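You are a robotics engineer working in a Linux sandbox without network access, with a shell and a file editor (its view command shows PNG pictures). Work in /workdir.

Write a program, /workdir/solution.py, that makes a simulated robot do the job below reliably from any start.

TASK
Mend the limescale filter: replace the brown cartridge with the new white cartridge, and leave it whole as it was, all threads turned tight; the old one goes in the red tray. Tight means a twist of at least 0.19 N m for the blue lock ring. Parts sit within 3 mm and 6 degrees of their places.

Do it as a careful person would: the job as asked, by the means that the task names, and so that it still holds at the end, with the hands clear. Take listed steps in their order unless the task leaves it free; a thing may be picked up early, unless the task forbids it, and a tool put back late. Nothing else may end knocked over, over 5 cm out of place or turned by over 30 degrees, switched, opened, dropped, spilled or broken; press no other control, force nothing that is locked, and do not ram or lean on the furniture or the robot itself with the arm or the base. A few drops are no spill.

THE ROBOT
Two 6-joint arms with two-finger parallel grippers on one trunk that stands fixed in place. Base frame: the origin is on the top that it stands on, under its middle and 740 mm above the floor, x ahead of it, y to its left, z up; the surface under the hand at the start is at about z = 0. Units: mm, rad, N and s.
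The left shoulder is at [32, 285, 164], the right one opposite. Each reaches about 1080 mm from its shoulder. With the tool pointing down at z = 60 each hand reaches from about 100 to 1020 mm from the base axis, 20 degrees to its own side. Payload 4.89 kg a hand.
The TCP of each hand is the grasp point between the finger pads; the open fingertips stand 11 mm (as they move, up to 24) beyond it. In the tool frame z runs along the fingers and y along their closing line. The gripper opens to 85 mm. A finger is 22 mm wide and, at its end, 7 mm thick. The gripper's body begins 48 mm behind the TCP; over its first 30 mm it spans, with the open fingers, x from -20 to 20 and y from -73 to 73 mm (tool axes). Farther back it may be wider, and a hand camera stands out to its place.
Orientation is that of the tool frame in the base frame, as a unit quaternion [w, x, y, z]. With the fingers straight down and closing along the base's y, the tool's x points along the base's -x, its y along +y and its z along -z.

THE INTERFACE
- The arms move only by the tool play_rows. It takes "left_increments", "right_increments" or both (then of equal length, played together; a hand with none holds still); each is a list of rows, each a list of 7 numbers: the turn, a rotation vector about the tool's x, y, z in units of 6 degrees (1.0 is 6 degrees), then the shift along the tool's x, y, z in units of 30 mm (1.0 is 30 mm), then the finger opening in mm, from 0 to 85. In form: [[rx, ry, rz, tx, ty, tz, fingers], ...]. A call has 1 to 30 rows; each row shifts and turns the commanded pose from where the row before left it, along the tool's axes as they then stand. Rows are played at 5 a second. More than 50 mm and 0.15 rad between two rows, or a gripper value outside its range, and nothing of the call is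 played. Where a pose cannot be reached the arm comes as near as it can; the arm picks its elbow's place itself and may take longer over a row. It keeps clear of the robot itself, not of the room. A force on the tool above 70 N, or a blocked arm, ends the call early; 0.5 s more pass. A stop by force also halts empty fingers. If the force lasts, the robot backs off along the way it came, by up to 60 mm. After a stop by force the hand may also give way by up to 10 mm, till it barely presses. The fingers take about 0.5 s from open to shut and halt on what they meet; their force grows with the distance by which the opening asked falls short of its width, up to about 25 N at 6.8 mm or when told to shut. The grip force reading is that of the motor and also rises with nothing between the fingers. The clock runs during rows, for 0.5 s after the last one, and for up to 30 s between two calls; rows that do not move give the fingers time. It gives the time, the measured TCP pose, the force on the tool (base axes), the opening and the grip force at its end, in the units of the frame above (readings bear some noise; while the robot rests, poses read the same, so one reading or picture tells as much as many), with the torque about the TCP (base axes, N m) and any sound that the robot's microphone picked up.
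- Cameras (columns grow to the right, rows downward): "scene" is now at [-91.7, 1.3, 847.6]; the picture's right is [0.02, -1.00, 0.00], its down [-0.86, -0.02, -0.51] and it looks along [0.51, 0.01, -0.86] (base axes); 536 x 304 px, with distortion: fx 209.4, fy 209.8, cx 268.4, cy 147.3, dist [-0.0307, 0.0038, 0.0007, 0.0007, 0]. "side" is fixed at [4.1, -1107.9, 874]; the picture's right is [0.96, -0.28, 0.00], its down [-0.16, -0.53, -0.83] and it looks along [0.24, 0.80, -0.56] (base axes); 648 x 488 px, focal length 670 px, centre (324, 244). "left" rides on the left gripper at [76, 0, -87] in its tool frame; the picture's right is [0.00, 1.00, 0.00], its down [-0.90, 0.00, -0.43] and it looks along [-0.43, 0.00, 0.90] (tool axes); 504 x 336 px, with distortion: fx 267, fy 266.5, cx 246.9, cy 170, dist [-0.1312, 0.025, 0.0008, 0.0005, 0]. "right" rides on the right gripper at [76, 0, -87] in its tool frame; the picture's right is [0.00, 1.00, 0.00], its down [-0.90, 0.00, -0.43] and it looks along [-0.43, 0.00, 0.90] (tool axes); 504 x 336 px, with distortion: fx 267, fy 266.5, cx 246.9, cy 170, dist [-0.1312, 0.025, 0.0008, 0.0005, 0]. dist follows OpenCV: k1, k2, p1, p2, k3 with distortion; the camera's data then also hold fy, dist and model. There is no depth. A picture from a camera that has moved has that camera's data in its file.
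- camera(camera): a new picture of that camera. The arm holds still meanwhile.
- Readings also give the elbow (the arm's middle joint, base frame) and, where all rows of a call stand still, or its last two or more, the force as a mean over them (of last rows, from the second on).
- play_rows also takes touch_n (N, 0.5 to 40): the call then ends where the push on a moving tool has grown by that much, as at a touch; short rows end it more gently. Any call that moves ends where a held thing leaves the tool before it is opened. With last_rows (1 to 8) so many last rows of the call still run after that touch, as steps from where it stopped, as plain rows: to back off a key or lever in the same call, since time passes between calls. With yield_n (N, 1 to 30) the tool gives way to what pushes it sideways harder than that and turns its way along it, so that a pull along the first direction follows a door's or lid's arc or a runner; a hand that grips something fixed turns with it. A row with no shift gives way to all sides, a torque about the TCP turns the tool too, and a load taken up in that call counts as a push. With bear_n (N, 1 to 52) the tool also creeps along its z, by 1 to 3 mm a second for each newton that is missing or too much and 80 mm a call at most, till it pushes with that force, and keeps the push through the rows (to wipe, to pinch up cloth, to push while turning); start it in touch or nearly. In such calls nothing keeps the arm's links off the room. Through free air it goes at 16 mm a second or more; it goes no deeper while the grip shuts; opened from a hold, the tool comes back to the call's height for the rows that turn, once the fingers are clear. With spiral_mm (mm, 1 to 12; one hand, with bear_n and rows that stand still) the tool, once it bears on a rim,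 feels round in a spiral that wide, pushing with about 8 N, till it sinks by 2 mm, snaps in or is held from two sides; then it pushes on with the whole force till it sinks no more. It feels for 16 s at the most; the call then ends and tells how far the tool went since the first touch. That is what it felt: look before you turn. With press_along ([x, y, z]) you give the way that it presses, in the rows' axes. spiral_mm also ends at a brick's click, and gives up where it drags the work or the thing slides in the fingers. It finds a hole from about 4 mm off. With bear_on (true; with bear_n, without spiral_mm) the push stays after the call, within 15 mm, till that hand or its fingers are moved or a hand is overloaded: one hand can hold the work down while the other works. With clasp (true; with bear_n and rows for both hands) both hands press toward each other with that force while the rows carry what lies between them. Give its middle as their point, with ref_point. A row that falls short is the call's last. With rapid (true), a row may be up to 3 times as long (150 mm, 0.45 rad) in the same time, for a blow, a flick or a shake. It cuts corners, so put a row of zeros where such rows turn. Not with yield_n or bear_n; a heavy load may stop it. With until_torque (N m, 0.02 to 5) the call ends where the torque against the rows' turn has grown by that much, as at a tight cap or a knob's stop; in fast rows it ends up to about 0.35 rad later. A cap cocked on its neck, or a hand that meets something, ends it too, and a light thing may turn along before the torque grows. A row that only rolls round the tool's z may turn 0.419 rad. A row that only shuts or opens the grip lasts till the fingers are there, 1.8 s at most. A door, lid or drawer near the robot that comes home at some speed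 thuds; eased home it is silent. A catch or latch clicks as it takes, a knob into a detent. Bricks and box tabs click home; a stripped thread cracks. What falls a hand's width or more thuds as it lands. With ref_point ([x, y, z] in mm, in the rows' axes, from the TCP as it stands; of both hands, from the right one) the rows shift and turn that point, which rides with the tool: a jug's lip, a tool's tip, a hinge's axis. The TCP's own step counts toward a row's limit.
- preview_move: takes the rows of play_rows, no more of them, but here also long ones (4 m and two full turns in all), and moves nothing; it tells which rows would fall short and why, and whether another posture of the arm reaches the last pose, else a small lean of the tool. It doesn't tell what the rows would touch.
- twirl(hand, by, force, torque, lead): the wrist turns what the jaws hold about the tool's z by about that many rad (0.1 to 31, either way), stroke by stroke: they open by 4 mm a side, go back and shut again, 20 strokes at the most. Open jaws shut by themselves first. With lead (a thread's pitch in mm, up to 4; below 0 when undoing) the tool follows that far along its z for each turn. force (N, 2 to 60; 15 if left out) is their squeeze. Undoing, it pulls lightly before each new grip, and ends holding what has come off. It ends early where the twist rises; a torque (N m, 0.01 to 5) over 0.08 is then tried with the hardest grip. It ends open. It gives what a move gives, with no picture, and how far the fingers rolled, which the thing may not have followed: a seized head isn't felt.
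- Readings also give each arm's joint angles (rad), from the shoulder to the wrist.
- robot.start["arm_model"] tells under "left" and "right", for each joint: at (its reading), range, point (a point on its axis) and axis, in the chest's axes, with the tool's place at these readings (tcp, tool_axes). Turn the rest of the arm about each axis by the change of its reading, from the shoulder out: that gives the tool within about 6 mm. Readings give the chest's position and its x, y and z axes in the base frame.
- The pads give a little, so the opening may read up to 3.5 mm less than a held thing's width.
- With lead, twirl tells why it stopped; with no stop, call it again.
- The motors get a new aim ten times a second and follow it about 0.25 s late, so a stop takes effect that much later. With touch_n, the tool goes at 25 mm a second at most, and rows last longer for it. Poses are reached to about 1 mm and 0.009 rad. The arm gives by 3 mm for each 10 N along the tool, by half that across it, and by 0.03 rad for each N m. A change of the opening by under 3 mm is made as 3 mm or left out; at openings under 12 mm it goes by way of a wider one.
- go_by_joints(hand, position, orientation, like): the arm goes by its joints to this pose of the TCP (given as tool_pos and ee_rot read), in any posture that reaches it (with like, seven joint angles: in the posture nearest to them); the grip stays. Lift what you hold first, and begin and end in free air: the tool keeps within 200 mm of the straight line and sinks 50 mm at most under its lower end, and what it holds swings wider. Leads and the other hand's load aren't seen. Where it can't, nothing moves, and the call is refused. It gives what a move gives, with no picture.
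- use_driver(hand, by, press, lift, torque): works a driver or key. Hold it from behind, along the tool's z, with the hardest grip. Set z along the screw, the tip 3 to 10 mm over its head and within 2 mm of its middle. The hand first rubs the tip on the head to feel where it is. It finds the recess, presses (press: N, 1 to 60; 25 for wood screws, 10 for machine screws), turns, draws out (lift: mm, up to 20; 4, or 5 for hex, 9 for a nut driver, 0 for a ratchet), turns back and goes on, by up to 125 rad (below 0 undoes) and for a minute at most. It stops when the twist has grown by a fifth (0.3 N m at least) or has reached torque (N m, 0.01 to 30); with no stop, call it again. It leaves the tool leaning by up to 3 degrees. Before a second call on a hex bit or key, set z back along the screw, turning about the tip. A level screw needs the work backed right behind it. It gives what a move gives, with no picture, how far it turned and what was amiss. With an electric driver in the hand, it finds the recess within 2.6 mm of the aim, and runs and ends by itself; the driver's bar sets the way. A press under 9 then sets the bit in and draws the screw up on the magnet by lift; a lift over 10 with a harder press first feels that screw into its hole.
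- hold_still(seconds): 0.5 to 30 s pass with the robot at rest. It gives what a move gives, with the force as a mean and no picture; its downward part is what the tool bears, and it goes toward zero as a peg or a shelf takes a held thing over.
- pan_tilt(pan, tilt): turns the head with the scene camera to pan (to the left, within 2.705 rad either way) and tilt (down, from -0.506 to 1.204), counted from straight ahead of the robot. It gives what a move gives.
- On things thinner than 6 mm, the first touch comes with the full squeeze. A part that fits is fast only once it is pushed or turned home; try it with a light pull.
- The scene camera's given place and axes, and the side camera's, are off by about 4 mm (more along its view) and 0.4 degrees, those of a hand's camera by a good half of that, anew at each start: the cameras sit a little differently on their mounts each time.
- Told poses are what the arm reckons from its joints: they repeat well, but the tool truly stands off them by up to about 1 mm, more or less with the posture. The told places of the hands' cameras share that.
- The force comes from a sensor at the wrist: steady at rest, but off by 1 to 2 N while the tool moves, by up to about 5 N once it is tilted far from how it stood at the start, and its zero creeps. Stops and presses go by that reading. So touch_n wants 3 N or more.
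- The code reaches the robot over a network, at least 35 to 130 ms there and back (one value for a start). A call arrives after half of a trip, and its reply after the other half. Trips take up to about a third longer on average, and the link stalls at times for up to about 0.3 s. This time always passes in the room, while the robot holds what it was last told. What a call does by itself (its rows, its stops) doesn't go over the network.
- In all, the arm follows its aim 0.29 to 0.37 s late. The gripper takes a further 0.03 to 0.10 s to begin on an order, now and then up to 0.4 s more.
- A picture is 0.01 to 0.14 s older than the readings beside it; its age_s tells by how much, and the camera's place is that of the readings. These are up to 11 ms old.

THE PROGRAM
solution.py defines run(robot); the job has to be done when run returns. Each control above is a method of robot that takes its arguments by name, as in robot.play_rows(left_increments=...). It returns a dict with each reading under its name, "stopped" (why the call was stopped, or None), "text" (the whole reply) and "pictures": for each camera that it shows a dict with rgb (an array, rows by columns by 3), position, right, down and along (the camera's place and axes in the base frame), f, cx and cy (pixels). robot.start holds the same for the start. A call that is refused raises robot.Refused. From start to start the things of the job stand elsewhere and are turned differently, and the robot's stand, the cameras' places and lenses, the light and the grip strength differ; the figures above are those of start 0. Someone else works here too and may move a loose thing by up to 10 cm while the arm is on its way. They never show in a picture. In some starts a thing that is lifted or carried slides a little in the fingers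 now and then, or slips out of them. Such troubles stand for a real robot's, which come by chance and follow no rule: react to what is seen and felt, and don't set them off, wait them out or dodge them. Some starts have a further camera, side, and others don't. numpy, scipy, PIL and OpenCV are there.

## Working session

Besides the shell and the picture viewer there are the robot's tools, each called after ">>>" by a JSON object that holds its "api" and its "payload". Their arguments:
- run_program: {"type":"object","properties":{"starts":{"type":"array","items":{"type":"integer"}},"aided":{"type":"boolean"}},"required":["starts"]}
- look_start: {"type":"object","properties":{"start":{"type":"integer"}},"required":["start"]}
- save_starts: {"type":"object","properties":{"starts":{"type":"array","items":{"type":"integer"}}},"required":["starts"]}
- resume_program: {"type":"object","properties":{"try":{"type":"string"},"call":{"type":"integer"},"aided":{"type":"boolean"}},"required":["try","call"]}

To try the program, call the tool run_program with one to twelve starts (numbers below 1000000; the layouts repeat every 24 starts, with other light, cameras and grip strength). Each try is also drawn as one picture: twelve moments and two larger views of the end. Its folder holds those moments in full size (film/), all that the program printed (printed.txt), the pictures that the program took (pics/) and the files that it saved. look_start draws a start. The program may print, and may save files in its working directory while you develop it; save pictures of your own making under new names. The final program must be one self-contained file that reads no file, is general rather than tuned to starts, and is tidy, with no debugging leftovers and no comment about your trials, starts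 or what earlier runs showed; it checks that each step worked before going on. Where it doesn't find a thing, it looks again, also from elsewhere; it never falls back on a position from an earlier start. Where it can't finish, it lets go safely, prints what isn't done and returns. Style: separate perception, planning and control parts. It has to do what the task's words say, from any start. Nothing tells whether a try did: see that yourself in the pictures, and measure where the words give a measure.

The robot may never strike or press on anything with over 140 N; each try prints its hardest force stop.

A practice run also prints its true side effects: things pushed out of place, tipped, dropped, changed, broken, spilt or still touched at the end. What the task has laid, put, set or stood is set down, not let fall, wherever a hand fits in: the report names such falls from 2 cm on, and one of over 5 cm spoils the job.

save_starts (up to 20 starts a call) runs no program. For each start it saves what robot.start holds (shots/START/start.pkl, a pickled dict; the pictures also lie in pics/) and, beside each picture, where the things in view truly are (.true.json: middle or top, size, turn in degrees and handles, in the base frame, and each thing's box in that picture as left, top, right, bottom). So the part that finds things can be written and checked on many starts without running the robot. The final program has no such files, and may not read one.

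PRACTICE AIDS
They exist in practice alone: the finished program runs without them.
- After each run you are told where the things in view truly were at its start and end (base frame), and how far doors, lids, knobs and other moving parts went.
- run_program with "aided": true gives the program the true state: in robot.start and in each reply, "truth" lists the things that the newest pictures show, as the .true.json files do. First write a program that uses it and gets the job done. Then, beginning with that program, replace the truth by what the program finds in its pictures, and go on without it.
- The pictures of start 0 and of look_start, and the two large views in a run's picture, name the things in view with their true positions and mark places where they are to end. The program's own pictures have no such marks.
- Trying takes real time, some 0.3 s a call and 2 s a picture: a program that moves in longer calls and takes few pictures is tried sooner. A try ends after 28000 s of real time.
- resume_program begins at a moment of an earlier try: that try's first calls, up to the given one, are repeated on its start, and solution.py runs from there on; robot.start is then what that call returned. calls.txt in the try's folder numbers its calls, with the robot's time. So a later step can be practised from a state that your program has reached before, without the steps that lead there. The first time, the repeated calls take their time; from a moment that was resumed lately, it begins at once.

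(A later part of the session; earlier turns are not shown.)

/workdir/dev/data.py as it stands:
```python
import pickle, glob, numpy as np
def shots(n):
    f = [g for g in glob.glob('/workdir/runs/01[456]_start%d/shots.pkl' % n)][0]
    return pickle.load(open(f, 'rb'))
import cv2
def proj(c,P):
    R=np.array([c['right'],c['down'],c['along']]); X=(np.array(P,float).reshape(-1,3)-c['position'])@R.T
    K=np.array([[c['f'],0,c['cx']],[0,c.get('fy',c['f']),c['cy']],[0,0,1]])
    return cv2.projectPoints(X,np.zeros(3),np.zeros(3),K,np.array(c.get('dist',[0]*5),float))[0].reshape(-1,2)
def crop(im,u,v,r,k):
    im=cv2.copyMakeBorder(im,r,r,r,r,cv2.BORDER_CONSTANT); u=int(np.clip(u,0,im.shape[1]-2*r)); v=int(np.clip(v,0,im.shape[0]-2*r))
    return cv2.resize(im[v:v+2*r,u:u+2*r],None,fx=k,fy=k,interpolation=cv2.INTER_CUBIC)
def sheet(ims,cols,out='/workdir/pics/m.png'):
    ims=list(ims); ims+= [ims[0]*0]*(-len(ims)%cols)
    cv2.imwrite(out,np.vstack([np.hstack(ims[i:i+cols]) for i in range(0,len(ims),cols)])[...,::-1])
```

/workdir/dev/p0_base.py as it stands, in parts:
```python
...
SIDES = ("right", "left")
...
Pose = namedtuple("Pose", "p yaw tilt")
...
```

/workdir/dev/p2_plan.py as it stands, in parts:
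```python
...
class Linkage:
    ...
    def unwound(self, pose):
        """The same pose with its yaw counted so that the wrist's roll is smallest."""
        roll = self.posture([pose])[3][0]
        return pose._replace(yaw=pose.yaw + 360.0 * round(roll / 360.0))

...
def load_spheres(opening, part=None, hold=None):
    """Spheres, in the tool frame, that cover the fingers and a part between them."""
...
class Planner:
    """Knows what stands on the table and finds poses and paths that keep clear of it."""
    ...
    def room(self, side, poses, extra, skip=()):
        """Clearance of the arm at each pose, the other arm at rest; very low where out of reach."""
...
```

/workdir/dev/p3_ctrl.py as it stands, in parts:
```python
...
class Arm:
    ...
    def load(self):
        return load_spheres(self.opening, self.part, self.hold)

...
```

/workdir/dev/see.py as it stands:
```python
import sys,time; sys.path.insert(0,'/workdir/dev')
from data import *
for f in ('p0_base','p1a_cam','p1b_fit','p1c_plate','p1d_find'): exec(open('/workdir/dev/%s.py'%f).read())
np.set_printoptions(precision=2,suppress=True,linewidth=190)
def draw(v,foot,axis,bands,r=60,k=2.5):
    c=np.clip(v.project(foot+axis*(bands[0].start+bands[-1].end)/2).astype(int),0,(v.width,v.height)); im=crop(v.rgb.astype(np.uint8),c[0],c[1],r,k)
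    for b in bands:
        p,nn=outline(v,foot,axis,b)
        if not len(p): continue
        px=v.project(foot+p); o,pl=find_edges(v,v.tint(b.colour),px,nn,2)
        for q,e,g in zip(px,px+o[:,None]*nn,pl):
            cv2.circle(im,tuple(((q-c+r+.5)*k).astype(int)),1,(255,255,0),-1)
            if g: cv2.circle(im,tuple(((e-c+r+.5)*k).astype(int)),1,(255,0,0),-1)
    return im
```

```bash
cd /workdir; cat dev/t_st.py; cat dev/c1.py | head -50; ls runs/017_start0 | head -20; cat runs/017_start0/log.txt | cut -c1-170 | head -150
```

```text
import sys,time; sys.path.insert(0,'/workdir/dev')
from data import *
for f in ('p0_base','p1a_cam'): exec(open('/workdir/dev/%s.py'%f).read())
ims=[]
for n in [int(a) for a in sys.argv[1:]]:
    S=shots(n); V=[View(s['pic']) for s in S if s['tag']=='survey']; t=time.time()
    P=np.vstack([stereo_points(V[i],[V[j] for j in range(i//3*3,i//3*3+3) if j!=i]) for i in (0,3)])
    print(n,len(P),time.time()-t)
    im=np.zeros((400,520,3),np.uint8); P=P[np.argsort(P[:,2])]
    def px(p): return (int(260-p[1]*.38),int(330-p[0]*.38))
    col=cv2.applyColorMap(np.clip(P[:,2]/300*255+20,0,255).astype(np.uint8)[:,None],cv2.COLORMAP_TURBO)[:,0,::-1]
    for p,c in zip(P,col):
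        u,v=px(p)
        if 0<=u<520 and 0<=v<400: cv2.circle(im,(u,v),1 if p[2]>25 else 0,tuple(int(x) for x in c),-1)
    T=S[-1]['truth']
    if 'limescale filter leaflet' in T:
        t=T['limescale filter leaflet']; u=toward(t['yaw']); v=toward(t['yaw']+90)
        cv2.polylines(im,[np.array([px(at(t['centre'],0)+a*u+b*v) for a,b in((-210,-96),(210,-96),(210,96),(-210,96))])],True,(255,255,255))
    cv2.putText(im,str(n),(5,15),0,.5,(255,255,255)); ims.append(im)
sheet(ims,3)

def run(robot):
    note_truth(robot.start)
    plan = Planner(robot.start); arms = {s: Arm(robot, s) for s in SIDES}
    shots = []
    def shot(tag, cam):
        r = robot.camera(camera=cam); note_truth(r)
        a = arms.get(cam)
        shots.append(dict(tag=tag, cam=cam, pic=r['pictures'][cam], tcp=None if a is None else (a.place, a.axes), truth=dict(TRUTH)))
    def go(s, goal, skip=()):
        a = arms[s]; goal = plan.links[s].unwound(goal)
        path, room = plan.route(s, a.pose, goal, finger_spheres(85), skip)
        if room < 0: print('no route', s, goal, room); return False
        ok = a.follow(path)
        if not ok: print('short', s, goal, 'room %.0f' % room, [l for l in a.reply['text'].split('\n') if 'reach' in l or 'stopped' in l])
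        return ok
    for s in SIDES:
        a = arms[s]; a.move(raised(a.pose, SAFE_Z + 10)._replace(yaw=0., tilt=0.)); go(s, plan.links[s].rest_pose())
    robot.pan_tilt(pan=0., tilt=1.15); shot('scene', 'scene')
    for s, P, tilt in (('right', (330, -220), 8), ('left', (300, 170), 20)):
        for d in ((0, 0), (0, 60), (60, 0)):
            go(s, Pose(at(np.add(P, d), 410), 0., tilt)); shot('survey', s)
        go(s, plan.links[s].rest_pose())
    H = tr('limescale filter head')
    if 'limescale filter leaflet' in TRUTH:
        t = TRUTH['limescale filter leaflet']; u = toward(t['yaw']); v = toward(t['yaw'] + 90)
        plan.set_obstacle('leaf', np.array([at(t['centre'], 0) + a * u + (-96 + 170 * k) * v + 265 * k * UP for a in np.linspace(-210, 210, 30) for k in np.linspace(0, 1, 20)]))
    plan.set_obstacle('head', tube_points(at(H, 0), UP, 128, 25))
    for s in SIDES:
        n = 0
        for yaw in (-90, -30, 30, 90):
            for z, tilt in ((165, 0),):
                p = plan.links[s].unwound(Pose(at(H, z), yaw, tilt))
                room = plan.room(s, [p], finger_spheres(85))[0]
                if room < 15: print(s, yaw, 'room %.0f' % room)
                if room > -15 and go(s, p): shot('ring', s)
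        if s == 'left' and 'white cartridge' in TRUTH:
            W = tr('white cartridge')
            if go(s, Pose(at(W, 250), 0., 10.)): shot('cart_hi', s)
            W = tr('white cartridge')
            if go(s, Pose(at(W, 130), 0., 0.)): shot('cart', s)
        if s == 'right' and 'red tray' in TRUTH:
            W = tr('red tray')
            if go(s, Pose(at(W, 200), 0., 0.)): shot('tray', s)
        go(s, plan.links[s].rest_pose())
    pickle.dump(shots, open('shots.pkl', 'wb'))
calls.txt
film
film.png
log.txt
pics
printed.txt
solution.py
survey.pkl
  0    0 == find the parts
 14   23    no way right Pose(p=array([ 480., -240.,  500.]), yaw=180.0, tilt=25.0) room -999
 42   53    no way left Pose(p=array([480., 240., 500.]), yaw=-180.0, tilt=25.0) room -999
 63   68    candidate filter head [256.    1.3  25. ]
 66   72    candidate white cartridge [224.3 180.6  45. ]
 69   74    candidate red tray [ 276.5 -231.8   30. ]
 72   77 == undo the lock ring
 93  106 calibrated right 5 [-1.43, 0.77, -1.32, 0.12, -0.04, -0.09] worst 0.26 err [0.6 0.2]
 96  112 ring window right 0.0 120.0
101  120 F [ 0.8 -2.5 19.2] w 57.5 tw 0.01
103  122    tw 0.40 [ 1.3 -4.  19. ]
105  124    tw 0.39 [ 0.8 -3.4 19.5]
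107  127    tw 0.29 [-1.7 -1.1 15.4]
109  129    tw 0.28 [-1.4 -2.1 15.8]
111  131    tw 0.29 [-1.1 -2.9 15.4]
113  133    tw 0.21 [-0.2 -3.3 15. ]
115  137    tw -0.17 [ 0.3 -3.6 14.4]
123  152    turned 240 tw -0.14 [ 1.1 -2.7 10.1]
131  167    turned 360 tw -0.11 [ 1.  -1.2  6.6]
139  182    turned 480 tw -0.16 [ 3.7 -6.  11.3]
147  198    turned 600 tw -0.05 [ 3.7 -2.2 11. ]
155  213    turned 720 tw -0.02 [ 4.2 -4.5  8. ]
163  228    turned 840 tw -0.06 [ 4.3 -4.4  8.3]
171  243    turned 960 tw -0.13 [ 4.  -5.4 11.7]
179  259    turned 1080 tw 0.07 [ 6.5 -5.7  7.6]
187  274    turned 1200 tw -0.11 [ 4.8 -4.9  7.5]
188  275       truth blue lock ring [228.0, -32.0, 59.0] yaw -11.0 tilt 0
190  277       truth blue lock ring [228.0, -32.0, 57.0] yaw -11.0 tilt 0
192  280    pull 1.7
193  281 == set the dome aside
197  285 head err [0.6 0.4] yaw -306.9 4
201  293 gripped dome with the lock ring right w 37.5 yaw 120 [ 0.3 63.  -0.1] F [-0.  -0.4  0.8] off [-0.5  0.1  0. ]
202  296       truth clear filter dome [228.0, -33.0, 105.0] yaw -127.0 tilt 0
202  296       truth blue lock ring [228.0, -32.0, 72.0] yaw -11.0 tilt 0
203  298       truth clear filter dome [228.0, -33.0, 180.0] yaw -127.0 tilt 0
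203  298       truth blue lock ring [228.0, -33.0, 147.0] yaw -11.0 tilt 0
203  298 spot [383.1   8.8   0. ]
205  301       truth clear filter dome [383.0, 9.0, 83.0] yaw -127.0 tilt 0
205  301       truth blue lock ring [382.0, 9.0, 50.0] yaw -11.0 tilt 0
206  301 in hand dome with the lock ring [ 0.3 63.  -0.1] -> [ 0.3 62.3 -0.5] true centre [-0.1 -0.4 20.3]
207  302       truth clear filter dome [382.0, 9.0, 65.0] yaw -127.0 tilt 0
207  302       truth blue lock ring [382.0, 9.0, 31.0] yaw -11.0 tilt 0
208  305       truth clear filter dome [382.0, 9.0, 43.0] yaw -127.0 tilt 0
208  305       truth blue lock ring [382.0, 9.0, 10.0] yaw -11.0 tilt 0
208  305 set down dome with the lock ring True dz 0.9 [ 0.3 -0.4  1.1]
210  308 == put the brown cartridge in the red tray
214  311 head err [0.6 0.6] yaw 53.2 4
218  318 gripped brown cartridge right w 27.2 yaw 120 [-0.1 58.1  0.3] F [-0.   0.1  0.6] off [ 0.2 -0.1  0.1]
219  322       truth brown cartridge [228.0, -33.0, 100.0] yaw -127.0 tilt 0
220  323       truth brown cartridge [228.0, -33.0, 120.0] yaw -127.0 tilt 0
222  325       truth brown cartridge [255.0, -194.0, 190.0] yaw -127.0 tilt 0
225  327       truth brown cartridge [277.0, -234.0, 92.0] yaw -127.0 tilt 0
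226  327 in hand brown cartridge [-0.1 58.1  0.3] -> [-0.4 58.9  0.2] true centre [ 0.1 -0.2 20.3]
227  329       truth brown cartridge [277.0, -234.0, 65.0] yaw -127.0 tilt 0
228  332       truth brown cartridge [278.0, -234.0, 42.0] yaw -127.0 tilt 0
228  332 set down brown cartridge True dz -1.0 [0.4 0.  0.3]
230  335 == fit the white cartridge
234  340 saw white cartridge err [ 0.8 -0.2 -0. ] support 0.96
238  347 gripped white cartridge right w 27.2 yaw 165 [ 0.4 57.5  0.1] F [ 0.5 -0.4  0.7] off [-0.2 -0.2 -0.5]
239  349       truth white cartridge [229.0, 181.0, 96.0] yaw -122.0 tilt 0
241  351       truth white cartridge [184.0, -21.0, 135.0] yaw -122.0 tilt 0
242  351 in hand white cartridge [ 0.4 57.5  0.1] -> [ 0.2 57.7  0.5] true centre [-0.8  0.  19.9]
242  351 head err [0.6 0.3] yaw 53.2 4
243  353       truth white cartridge [228.0, -33.0, 102.0] yaw -122.0 tilt 0
244  356       truth white cartridge [228.0, -33.0, 80.0] yaw -122.0 tilt 0
244  356 lower white cartridge [0. 0.] short -0.0 F [ 1.1 -0.2  0.4] off [-0.4 -0.1]
248  360 after fit white cartridge (np.float64(42.75362140913439), np.float64(0.9583333333333334))
248  360 == put the dome back
252  364 saw dome with the lock ring err [1.  0.2 0.1] support 0.94
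256  371 gripped dome with the lock ring right w 37.5 yaw 165 [ 0.3 62.8  0.1] F [0.7 0.2 1.3] off [-0.3  0.2 -0.2]
257  372       truth clear filter dome [382.0, 9.0, 93.0] yaw -127.0 tilt 0
257  372       truth blue lock ring [382.0, 9.0, 60.0] yaw -11.0 tilt 0
259  375       truth clear filter dome [184.0, -21.0, 201.0] yaw -127.0 tilt 0
259  375       truth blue lock ring [184.0, -21.0, 167.0] yaw -11.0 tilt 0
260  375 in hand dome with the lock ring [ 0.3 62.8  0.1] -> [-0.1 62.2 -0.6] true centre [-0.6  0.3 19.6]
260  375 head err [ 0.7 -0. ] yaw 53.2 4
261  377       truth clear filter dome [228.0, -33.0, 167.0] yaw -127.0 tilt 1
261  377       truth blue lock ring [227.0, -33.0, 133.0] yaw -11.0 tilt 1
262  384       truth clear filter dome [228.0, -33.0, 112.0] yaw -127.0 tilt 1
262  384       truth blue lock ring [227.0, -33.0, 79.0] yaw -11.0 tilt 1
263  388       truth clear filter dome [228.0, -33.0, 85.0] yaw -126.0 tilt 1
263  388       truth blue lock ring [228.0, -33.0, 57.0] yaw -11.0 tilt 0
263  388 lower dome with the lock ring [0. 0.] short 1.3 F [ 0.5 -0.3  1.6] off [-0.   0.2]
267  392 after fit dome with the lock ring (np.float64(48.25347037273269), np.float64(0.7291666666666666))
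267  392 == tighten the lock ring
273  399 ring window right -41.25 93.75
279  414    turned 135 tw 0.08 [-1.7  3.3 14.1] True
287  429    turned 162 tw 0.07 [-0.5 -0.9  0.1] False
295  438    tw 0.13 [-3.6 -0.2 16.4]
297  440    tw 0.17 [-3.9 -0.1 16.5]
299  442    tw 0.14 [-2.   0.  16.8]
301  444    tw 0.13 [-2.5  0.3 15.6]
303  446    tw 0.06 [-2.6 -0.3 16.1]
305  448    tw 0.12 [-3.8  0.2 15.8]
307  450    tw 0.14 [-2.6  1.  15.2]
309  452    tw 0.07 [-2.5  1.6 15.2]
311  455    tw 0.08 [-2.7  0.9 15.3]
313  457    tw 0.12 [-3.4  0.6 15.9]
315  459    tw 0.16 [-2.6  0.7 16.2]
317  461    tw 0.13 [-3.6  0.2 16.2]
325  476    turned 315 tw 0.04 [-2.3 -1.1 14.6] True
333  495    turned 450 tw 0.05 [-2.  -0.5 15.2] True
341  513    turned 585 tw 0.12 [-2.1 -0.4 14.3] True
349  532    turned 718 tw 0.04 [ 0.5 -0.1  2.4] False
357  546    tw 0.01 [-3.  -3.9 17.2]
359  548    tw 0.06 [-1.8 -4.1 18.4]
361  550    tw 0.02 [-1.6 -2.9 17.4]
363  552    tw 0.05 [-1.6 -2.6 17.4]
365  554    tw 0.00 [-2.7 -3.7 17.6]
367  556    tw 0.03 [-2.4 -4.1 17.9]
369  558    tw 0.02 [-1.8 -4.  17.6]
371  560    tw 0.14 [-2.8 -2.8 16.6]
373  562    tw 0.00 [-1.8 -2.6 17.2]
375  564    tw 0.04 [-2.2 -2.4 17.5]
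377  566    tw 0.08 [-2.4 -3.7 17.6]
379  568    tw 0.04 [-3.6 -0.5 17.4]
387  583    turned 862 tw -0.08 [ 0.4 -1.2  2.6] False
395  596    tw -0.04 [-2.7 -3.2 16.5]
397  598    tw 0.01 [-6.2 -0.5 16.7]
399  600    tw 0.08 [-6.4 -1.1 16.6]
401  602    tw 0.02 [-6.2  0.2 15.6]
403  604    tw 0.03 [-6.4 -0.1 16.1]
405  606    tw -0.05 [-6.7  0.2 15.3]
407  608    tw -0.03 [-6.1 -1.2 16.7]
409  610    tw -0.12 [-6.  -0.1 15.7]
411  612    tw -0.02 [-6.3 -0.1 16.1]
413  614    tw -0.00 [-6.4  0.7 16.2]
415  616    tw 0.01 [-5.7  0.4 16.2]
417  618    tw -0.06 [-6.   0.9 16.2]
425  635    turned 1015 tw 0.00 [-4.4 13.  13.5] True
426  636       truth limescale filter head [230.0, -34.0, 29.0] yaw -126.0 tilt 0
426  636       truth white cartridge [229.0, -34.0, 80.0] yaw -121.0 tilt 0
426  636       truth clear filter dome [230.0, -34.0, 85.0] yaw -126.0 tilt 0
426  636       truth blue lock ring [230.0, -34.0, 52.0] yaw 56.0 tilt 0
433  650    turned 1058 tw -0.19 [ 0.5 -0.9 -0.3] False
441  661    tw -0.01 [-4.8 -3.8 17.1]
443  664    tw 0.04 [-5.  -3.2 17.4]
445  666    tw 0.12 [-4.3 -2.9 16.8]
447  668    tw 0.13 [-5.2  0.6 16.1]
449  670    tw 0.14 [-5.3 -0.4 13. ]
451  672    tw 0.16 [-5.8 -3.4 13.4]
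453  674    tw 0.12 [-1.4 -3.5 13.2]
455  676    tw 0.25 [-1.8 -2.6 13.9]
457  678    tw 0.34 [-3.2  0.9 13.1]
459  680    tw 0.18 [-1.2 -2.  14.1]
461  682    tw 0.21 [-1.3 -2.4 13.7]
463  684    tw 0.22 [-1.8 -0.3 13.5]
471  693    turned 1077 tw -0.31 [-0.6  0.1 -0.1] False
479  703    tw 0.27 [-1.7 -1.2 17. ]
481  706    tw 0.46 [-2.6 -2.5 17. ]
```

```bash
cd /workdir; cat > dev/t_l.py <<'E'
import sys; sys.path.insert(0,'/workdir/dev')
from data import *
for n in range(24):
    T=shots(n)[0]['truth']; T2=shots(n)[-1]['truth']; T={**T2,**T}
    def f(k,y=False):
        t=T.get(k); return '-' if not t else '%4.0f,%4.0f'%tuple(t['centre'][:2])+(' y%4.0f'%t['yaw'] if y else '')
    print(n,'H',f('limescale filter head'),'W',f('white cartridge'),'T',f('red tray'),'L',f('limescale filter leaflet',True),[(k[:14],[round(x) for x in t['centre']],[round(x) for x in t['size']]) for k,t in T.items() if not any(w in k for w in('filter','cartridge','ring','red tray'))])
E
python3 dev/t_l.py; tail -8 runs/017_start0/log.txt; cat runs/017_start0/printed.txt | tail -20
```

```text
457  678    tw 0.34 [-3.2  0.9 13.1]
459  680    tw 0.18 [-1.2 -2.  14.1]
461  682    tw 0.21 [-1.3 -2.4 13.7]
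463  684    tw 0.22 [-1.8 -0.3 13.5]
471  693    turned 1077 tw -0.31 [-0.6  0.1 -0.1] False
479  703    tw 0.27 [-1.7 -1.2 17. ]
481  706    tw 0.46 [-2.6 -2.5 17. ]
489  713 end (np.float64(43.15588325931016), np.float64(0.625)) (np.float64(41.56080892989666), np.float64(0.9166666666666666)) head turned 1.1
Done.Traceback (most recent call last):
  File "/workdir/dev/t_l.py", line 7, in <module>
    print(n,'H',f('limescale filter head'),'W',f('white cartridge'),'T',f('red tray'),'L',f('limescale filter leaflet',True),[(k[:14],[round(x) for x in t['centre']],[round(x) for x in t['size']]) for k,t in T.items() if not any(w in k for w in('filter','cartridge','ring','red tray'))])
                                                                                                                                                         ~^^^^^^^^^^
KeyError: 'centre'
```

```bash
cd /workdir; sed -i "s/\[(k\[:14\],\[round(x) for x in t\['centre'\]\],\[round(x) for x in t\['size'\]\]) for k,t in T.items() if not any/[(k[:14],[round(x) for x in t['centre']]) for k,t in T.items() if 'centre' in t and not any/" dev/t_l.py; python3 dev/t_l.py
```

```text
0 H  227, -33 W  229, 181 T  277,-233 L  550,-278 y -75 [('blue pyjama to', [549, 418, 23]), ('wet flannel', [397, -780, 35]), ('damp guest tow', [102, -822, 35]), ('yellow soap', [25, 145, 11])]
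1 H  277,   5 W  248, 211 T  237,-218 L  495,-370 y -81 [('blue pyjama to', [499, 418, 23]), ('wet flannel', [347, -780, 35]), ('damp guest tow', [52, -822, 35]), ('yellow soap', [-25, 145, 11])]
2 H  244,  21 W  185, 265 T   92,-193 L  416,-358 y -90 [('blue pyjama to', [399, 418, 23]), ('wet flannel', [247, -780, 35]), ('yellow soap', [-125, 145, 11])]
3 H  174,  39 W  220, 312 T  275,-156 L  542,-322 y -96 [('blue pyjama to', [499, 468, 23]), ('wet flannel', [347, -730, 35]), ('damp guest tow', [52, -772, 35]), ('yellow soap', [-25, 195, 11])]
4 H  396,-114 W  262, 186 T  287,-302 L  612,-382 y -90 [('blue pyjama to', [549, 368, 23]), ('wet flannel', [397, -830, 35]), ('damp guest tow', [103, -872, 35]), ('yellow soap', [25, 95, 11])]
5 H  291, -65 W  214, 170 T  201,-274 L  509,-349 y -91 [('blue pyjama to', [449, 368, 23]), ('wet flannel', [297, -830, 35]), ('yellow soap', [-75, 95, 11])]
6 H  251,  40 W  384, 296 T  360,-305 L  611,-327 y -75 [('blue pyjama to', [599, 418, 23]), ('damp guest tow', [152, -822, 35]), ('wet flannel', [447, -780, 35]), ('yellow soap', [75, 145, 11])]
7 H  226,  48 W  263, 204 T  354,-249 L  631,-352 y -86 [('blue pyjama to', [599, 418, 23]), ('damp guest tow', [152, -822, 35]), ('wet flannel', [447, -780, 35]), ('yellow soap', [75, 145, 11])]
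8 H  263,  20 W  350, 274 T  375,-283 L  632,-311 y -97 [('blue pyjama to', [599, 418, 23]), ('damp guest tow', [152, -822, 35]), ('wet flannel', [447, -780, 35]), ('yellow soap', [75, 145, 11])]
9 H  130, -24 W  112, 120 T  153,-279 L  475,-367 y -96 [('blue pyjama to', [449, 368, 23]), ('wet flannel', [297, -830, 35]), ('yellow soap', [-75, 95, 11])]
10 H  270,   8 W  294, 229 T  317,-269 L  564,-365 y -78 [('blue pyjama to', [549, 368, 23]), ('wet flannel', [397, -830, 35]), ('damp guest tow', [102, -872, 35]), ('yellow soap', [25, 95, 11])]
11 H  452, -92 W  369, 252 T  281,-264 L  644,-373 y -89 [('blue pyjama to', [599, 418, 23]), ('damp guest tow', [152, -822, 35]), ('wet flannel', [447, -780, 35]), ('yellow soap', [75, 145, 11])]
12 H  235,  96 W  309, 263 T  278,-247 L  589,-259 y -85 [('blue pyjama to', [549, 468, 23]), ('wet flannel', [397, -730, 35]), ('damp guest tow', [102, -772, 35]), ('yellow soap', [25, 195, 11])]
13 H  219,  83 W  234, 242 T  220,-144 L  506,-298 y-101 [('blue pyjama to', [499, 468, 23]), ('wet flannel', [347, -730, 35]), ('damp guest tow', [52, -772, 35]), ('yellow soap', [-25, 195, 11])]
14 H   77,-125 W  310,-118 T   -4, 194 L -255,  -6 y 132 [('blue pyjama to', [296, -506, 23]), ('yellow soap', [474, 57, 11])]
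15 H  306, -38 W  227, 228 T  292,-271 L  627,-422 y -87 [('blue pyjama to', [599, 368, 23]), ('wet flannel', [447, -830, 35]), ('damp guest tow', [153, -872, 35]), ('yellow soap', [75, 95, 11])]
16 H  175,  74 W  152, 219 T   85,-231 L  419,-329 y -87 [('blue pyjama to', [399, 418, 23]), ('wet flannel', [247, -780, 35]), ('yellow soap', [-125, 145, 11])]
17 H  210, -87 W  254, 242 T  243,-288 L  521,-353 y -98 [('blue pyjama to', [498, 418, 23]), ('wet flannel', [347, -780, 35]), ('damp guest tow', [53, -822, 35]), ('yellow soap', [-25, 145, 11])]
18 H  225,  40 W  201, 232 T  227,-246 L  487,-397 y -86 [('blue pyjama to', [449, 368, 23]), ('wet flannel', [297, -830, 35]), ('yellow soap', [-75, 95, 11])]
19 H  297, -36 W  245, 271 T  236,-306 L  479,-363 y -86 [('blue pyjama to', [499, 418, 23]), ('wet flannel', [347, -780, 35]), ('damp guest tow', [52, -822, 35]), ('yellow soap', [-25, 145, 11])]
20 H  250,  23 W  112, 113 T  229,-335 L  464,-360 y -96 [('blue pyjama to', [449, 368, 23]), ('wet flannel', [297, -830, 35]), ('yellow soap', [-75, 95, 11])]
21 H  169,  20 W  293, 182 T  259,-285 L  504,-359 y -94 [('blue pyjama to', [499, 368, 23]), ('wet flannel', [347, -830, 35]), ('damp guest tow', [52, -872, 35]), ('yellow soap', [-25, 95, 11])]
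22 H  212,  85 W  196, 276 T  251,-166 L  527,-317 y -84 [('blue pyjama to', [499, 468, 23]), ('wet flannel', [347, -730, 35]), ('damp guest tow', [52, -772, 35]), ('yellow soap', [-25, 195, 11])]
23 H  238,  82 W  225, 283 T  234,-244 L  494,-339 y -96 [('blue pyjama to', [499, 418, 23]), ('wet flannel', [347, -780, 35]), ('damp guest tow', [52, -822, 35]), ('yellow soap', [-25, 145, 11])]
```

```bash
cd /workdir; cat > dev/t_s.py <<'E'
import sys,pickle; sys.path.insert(0,'/workdir/dev')
from see import *
exec(open('/workdir/dev/p2_plan.py').read())
import glob
st=pickle.load(open(glob.glob('/workdir/shots/*/start.pkl')[0],'rb'))
pl=Planner(st)
for side,sense in zip(SIDES,(-1,1)):
  for x,tilt in ((480,25),(400,12),(300,38)):
    ok=[]
    for yaw in range(-180,180,15):
        P=[pl.links[side].unwound(Pose(np.add((x,170*sense,500),s),yaw,tilt)) for s in ((0,0,0),(0,70*sense,0),(-70,0,0))]
        r=pl.room(side,P,load_spheres(85)).min()
        if r>14: ok.append(yaw)
    print(side,x,ok)
print(pl.links['right'].roll_limit)
E
python3 dev/t_s.py; grep -n "hold_still" runs/017_start0/calls.txt | head -2
```

```text
right 480 [-150, -135, -120, -105, -90, -75, -60, -45, -30, -15, 0, 15, 30, 45, 60, 75, 90, 105, 120, 135, 150, 165]
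right 400 [-135, -120, -105, -90, -75, -60, -45, -30, -15, 0, 15, 30, 45, 60, 75, 90, 105, 120, 135, 150, 165]
right 300 [-180, -90, -75, -60, -45, -30, -15, 0, 15, 30, 45, 60, 75, 90, 105, 120, 135, 150, 165]
left 480 [-165, -150, -135, -120, -105, -90, -75, -60, -45, -30, -15, 0, 15, 30, 45, 60, 75, 90, 105, 120, 135, 150]
left 400 [-165, -150, -135, -120, -105, -90, -75, -60, -45, -30, -15, 0, 15, 30, 45, 60, 75, 90, 105, 120, 135]
left 300 [-180, -165, -150, -135, -120, -105, -90, -75, -60, -45, -30, -15, 0, 15, 30, 45, 60, 75, 90]
170.00021824019274
98:98 116.5 s hold_still
101:101 120.4 s hold_still
```

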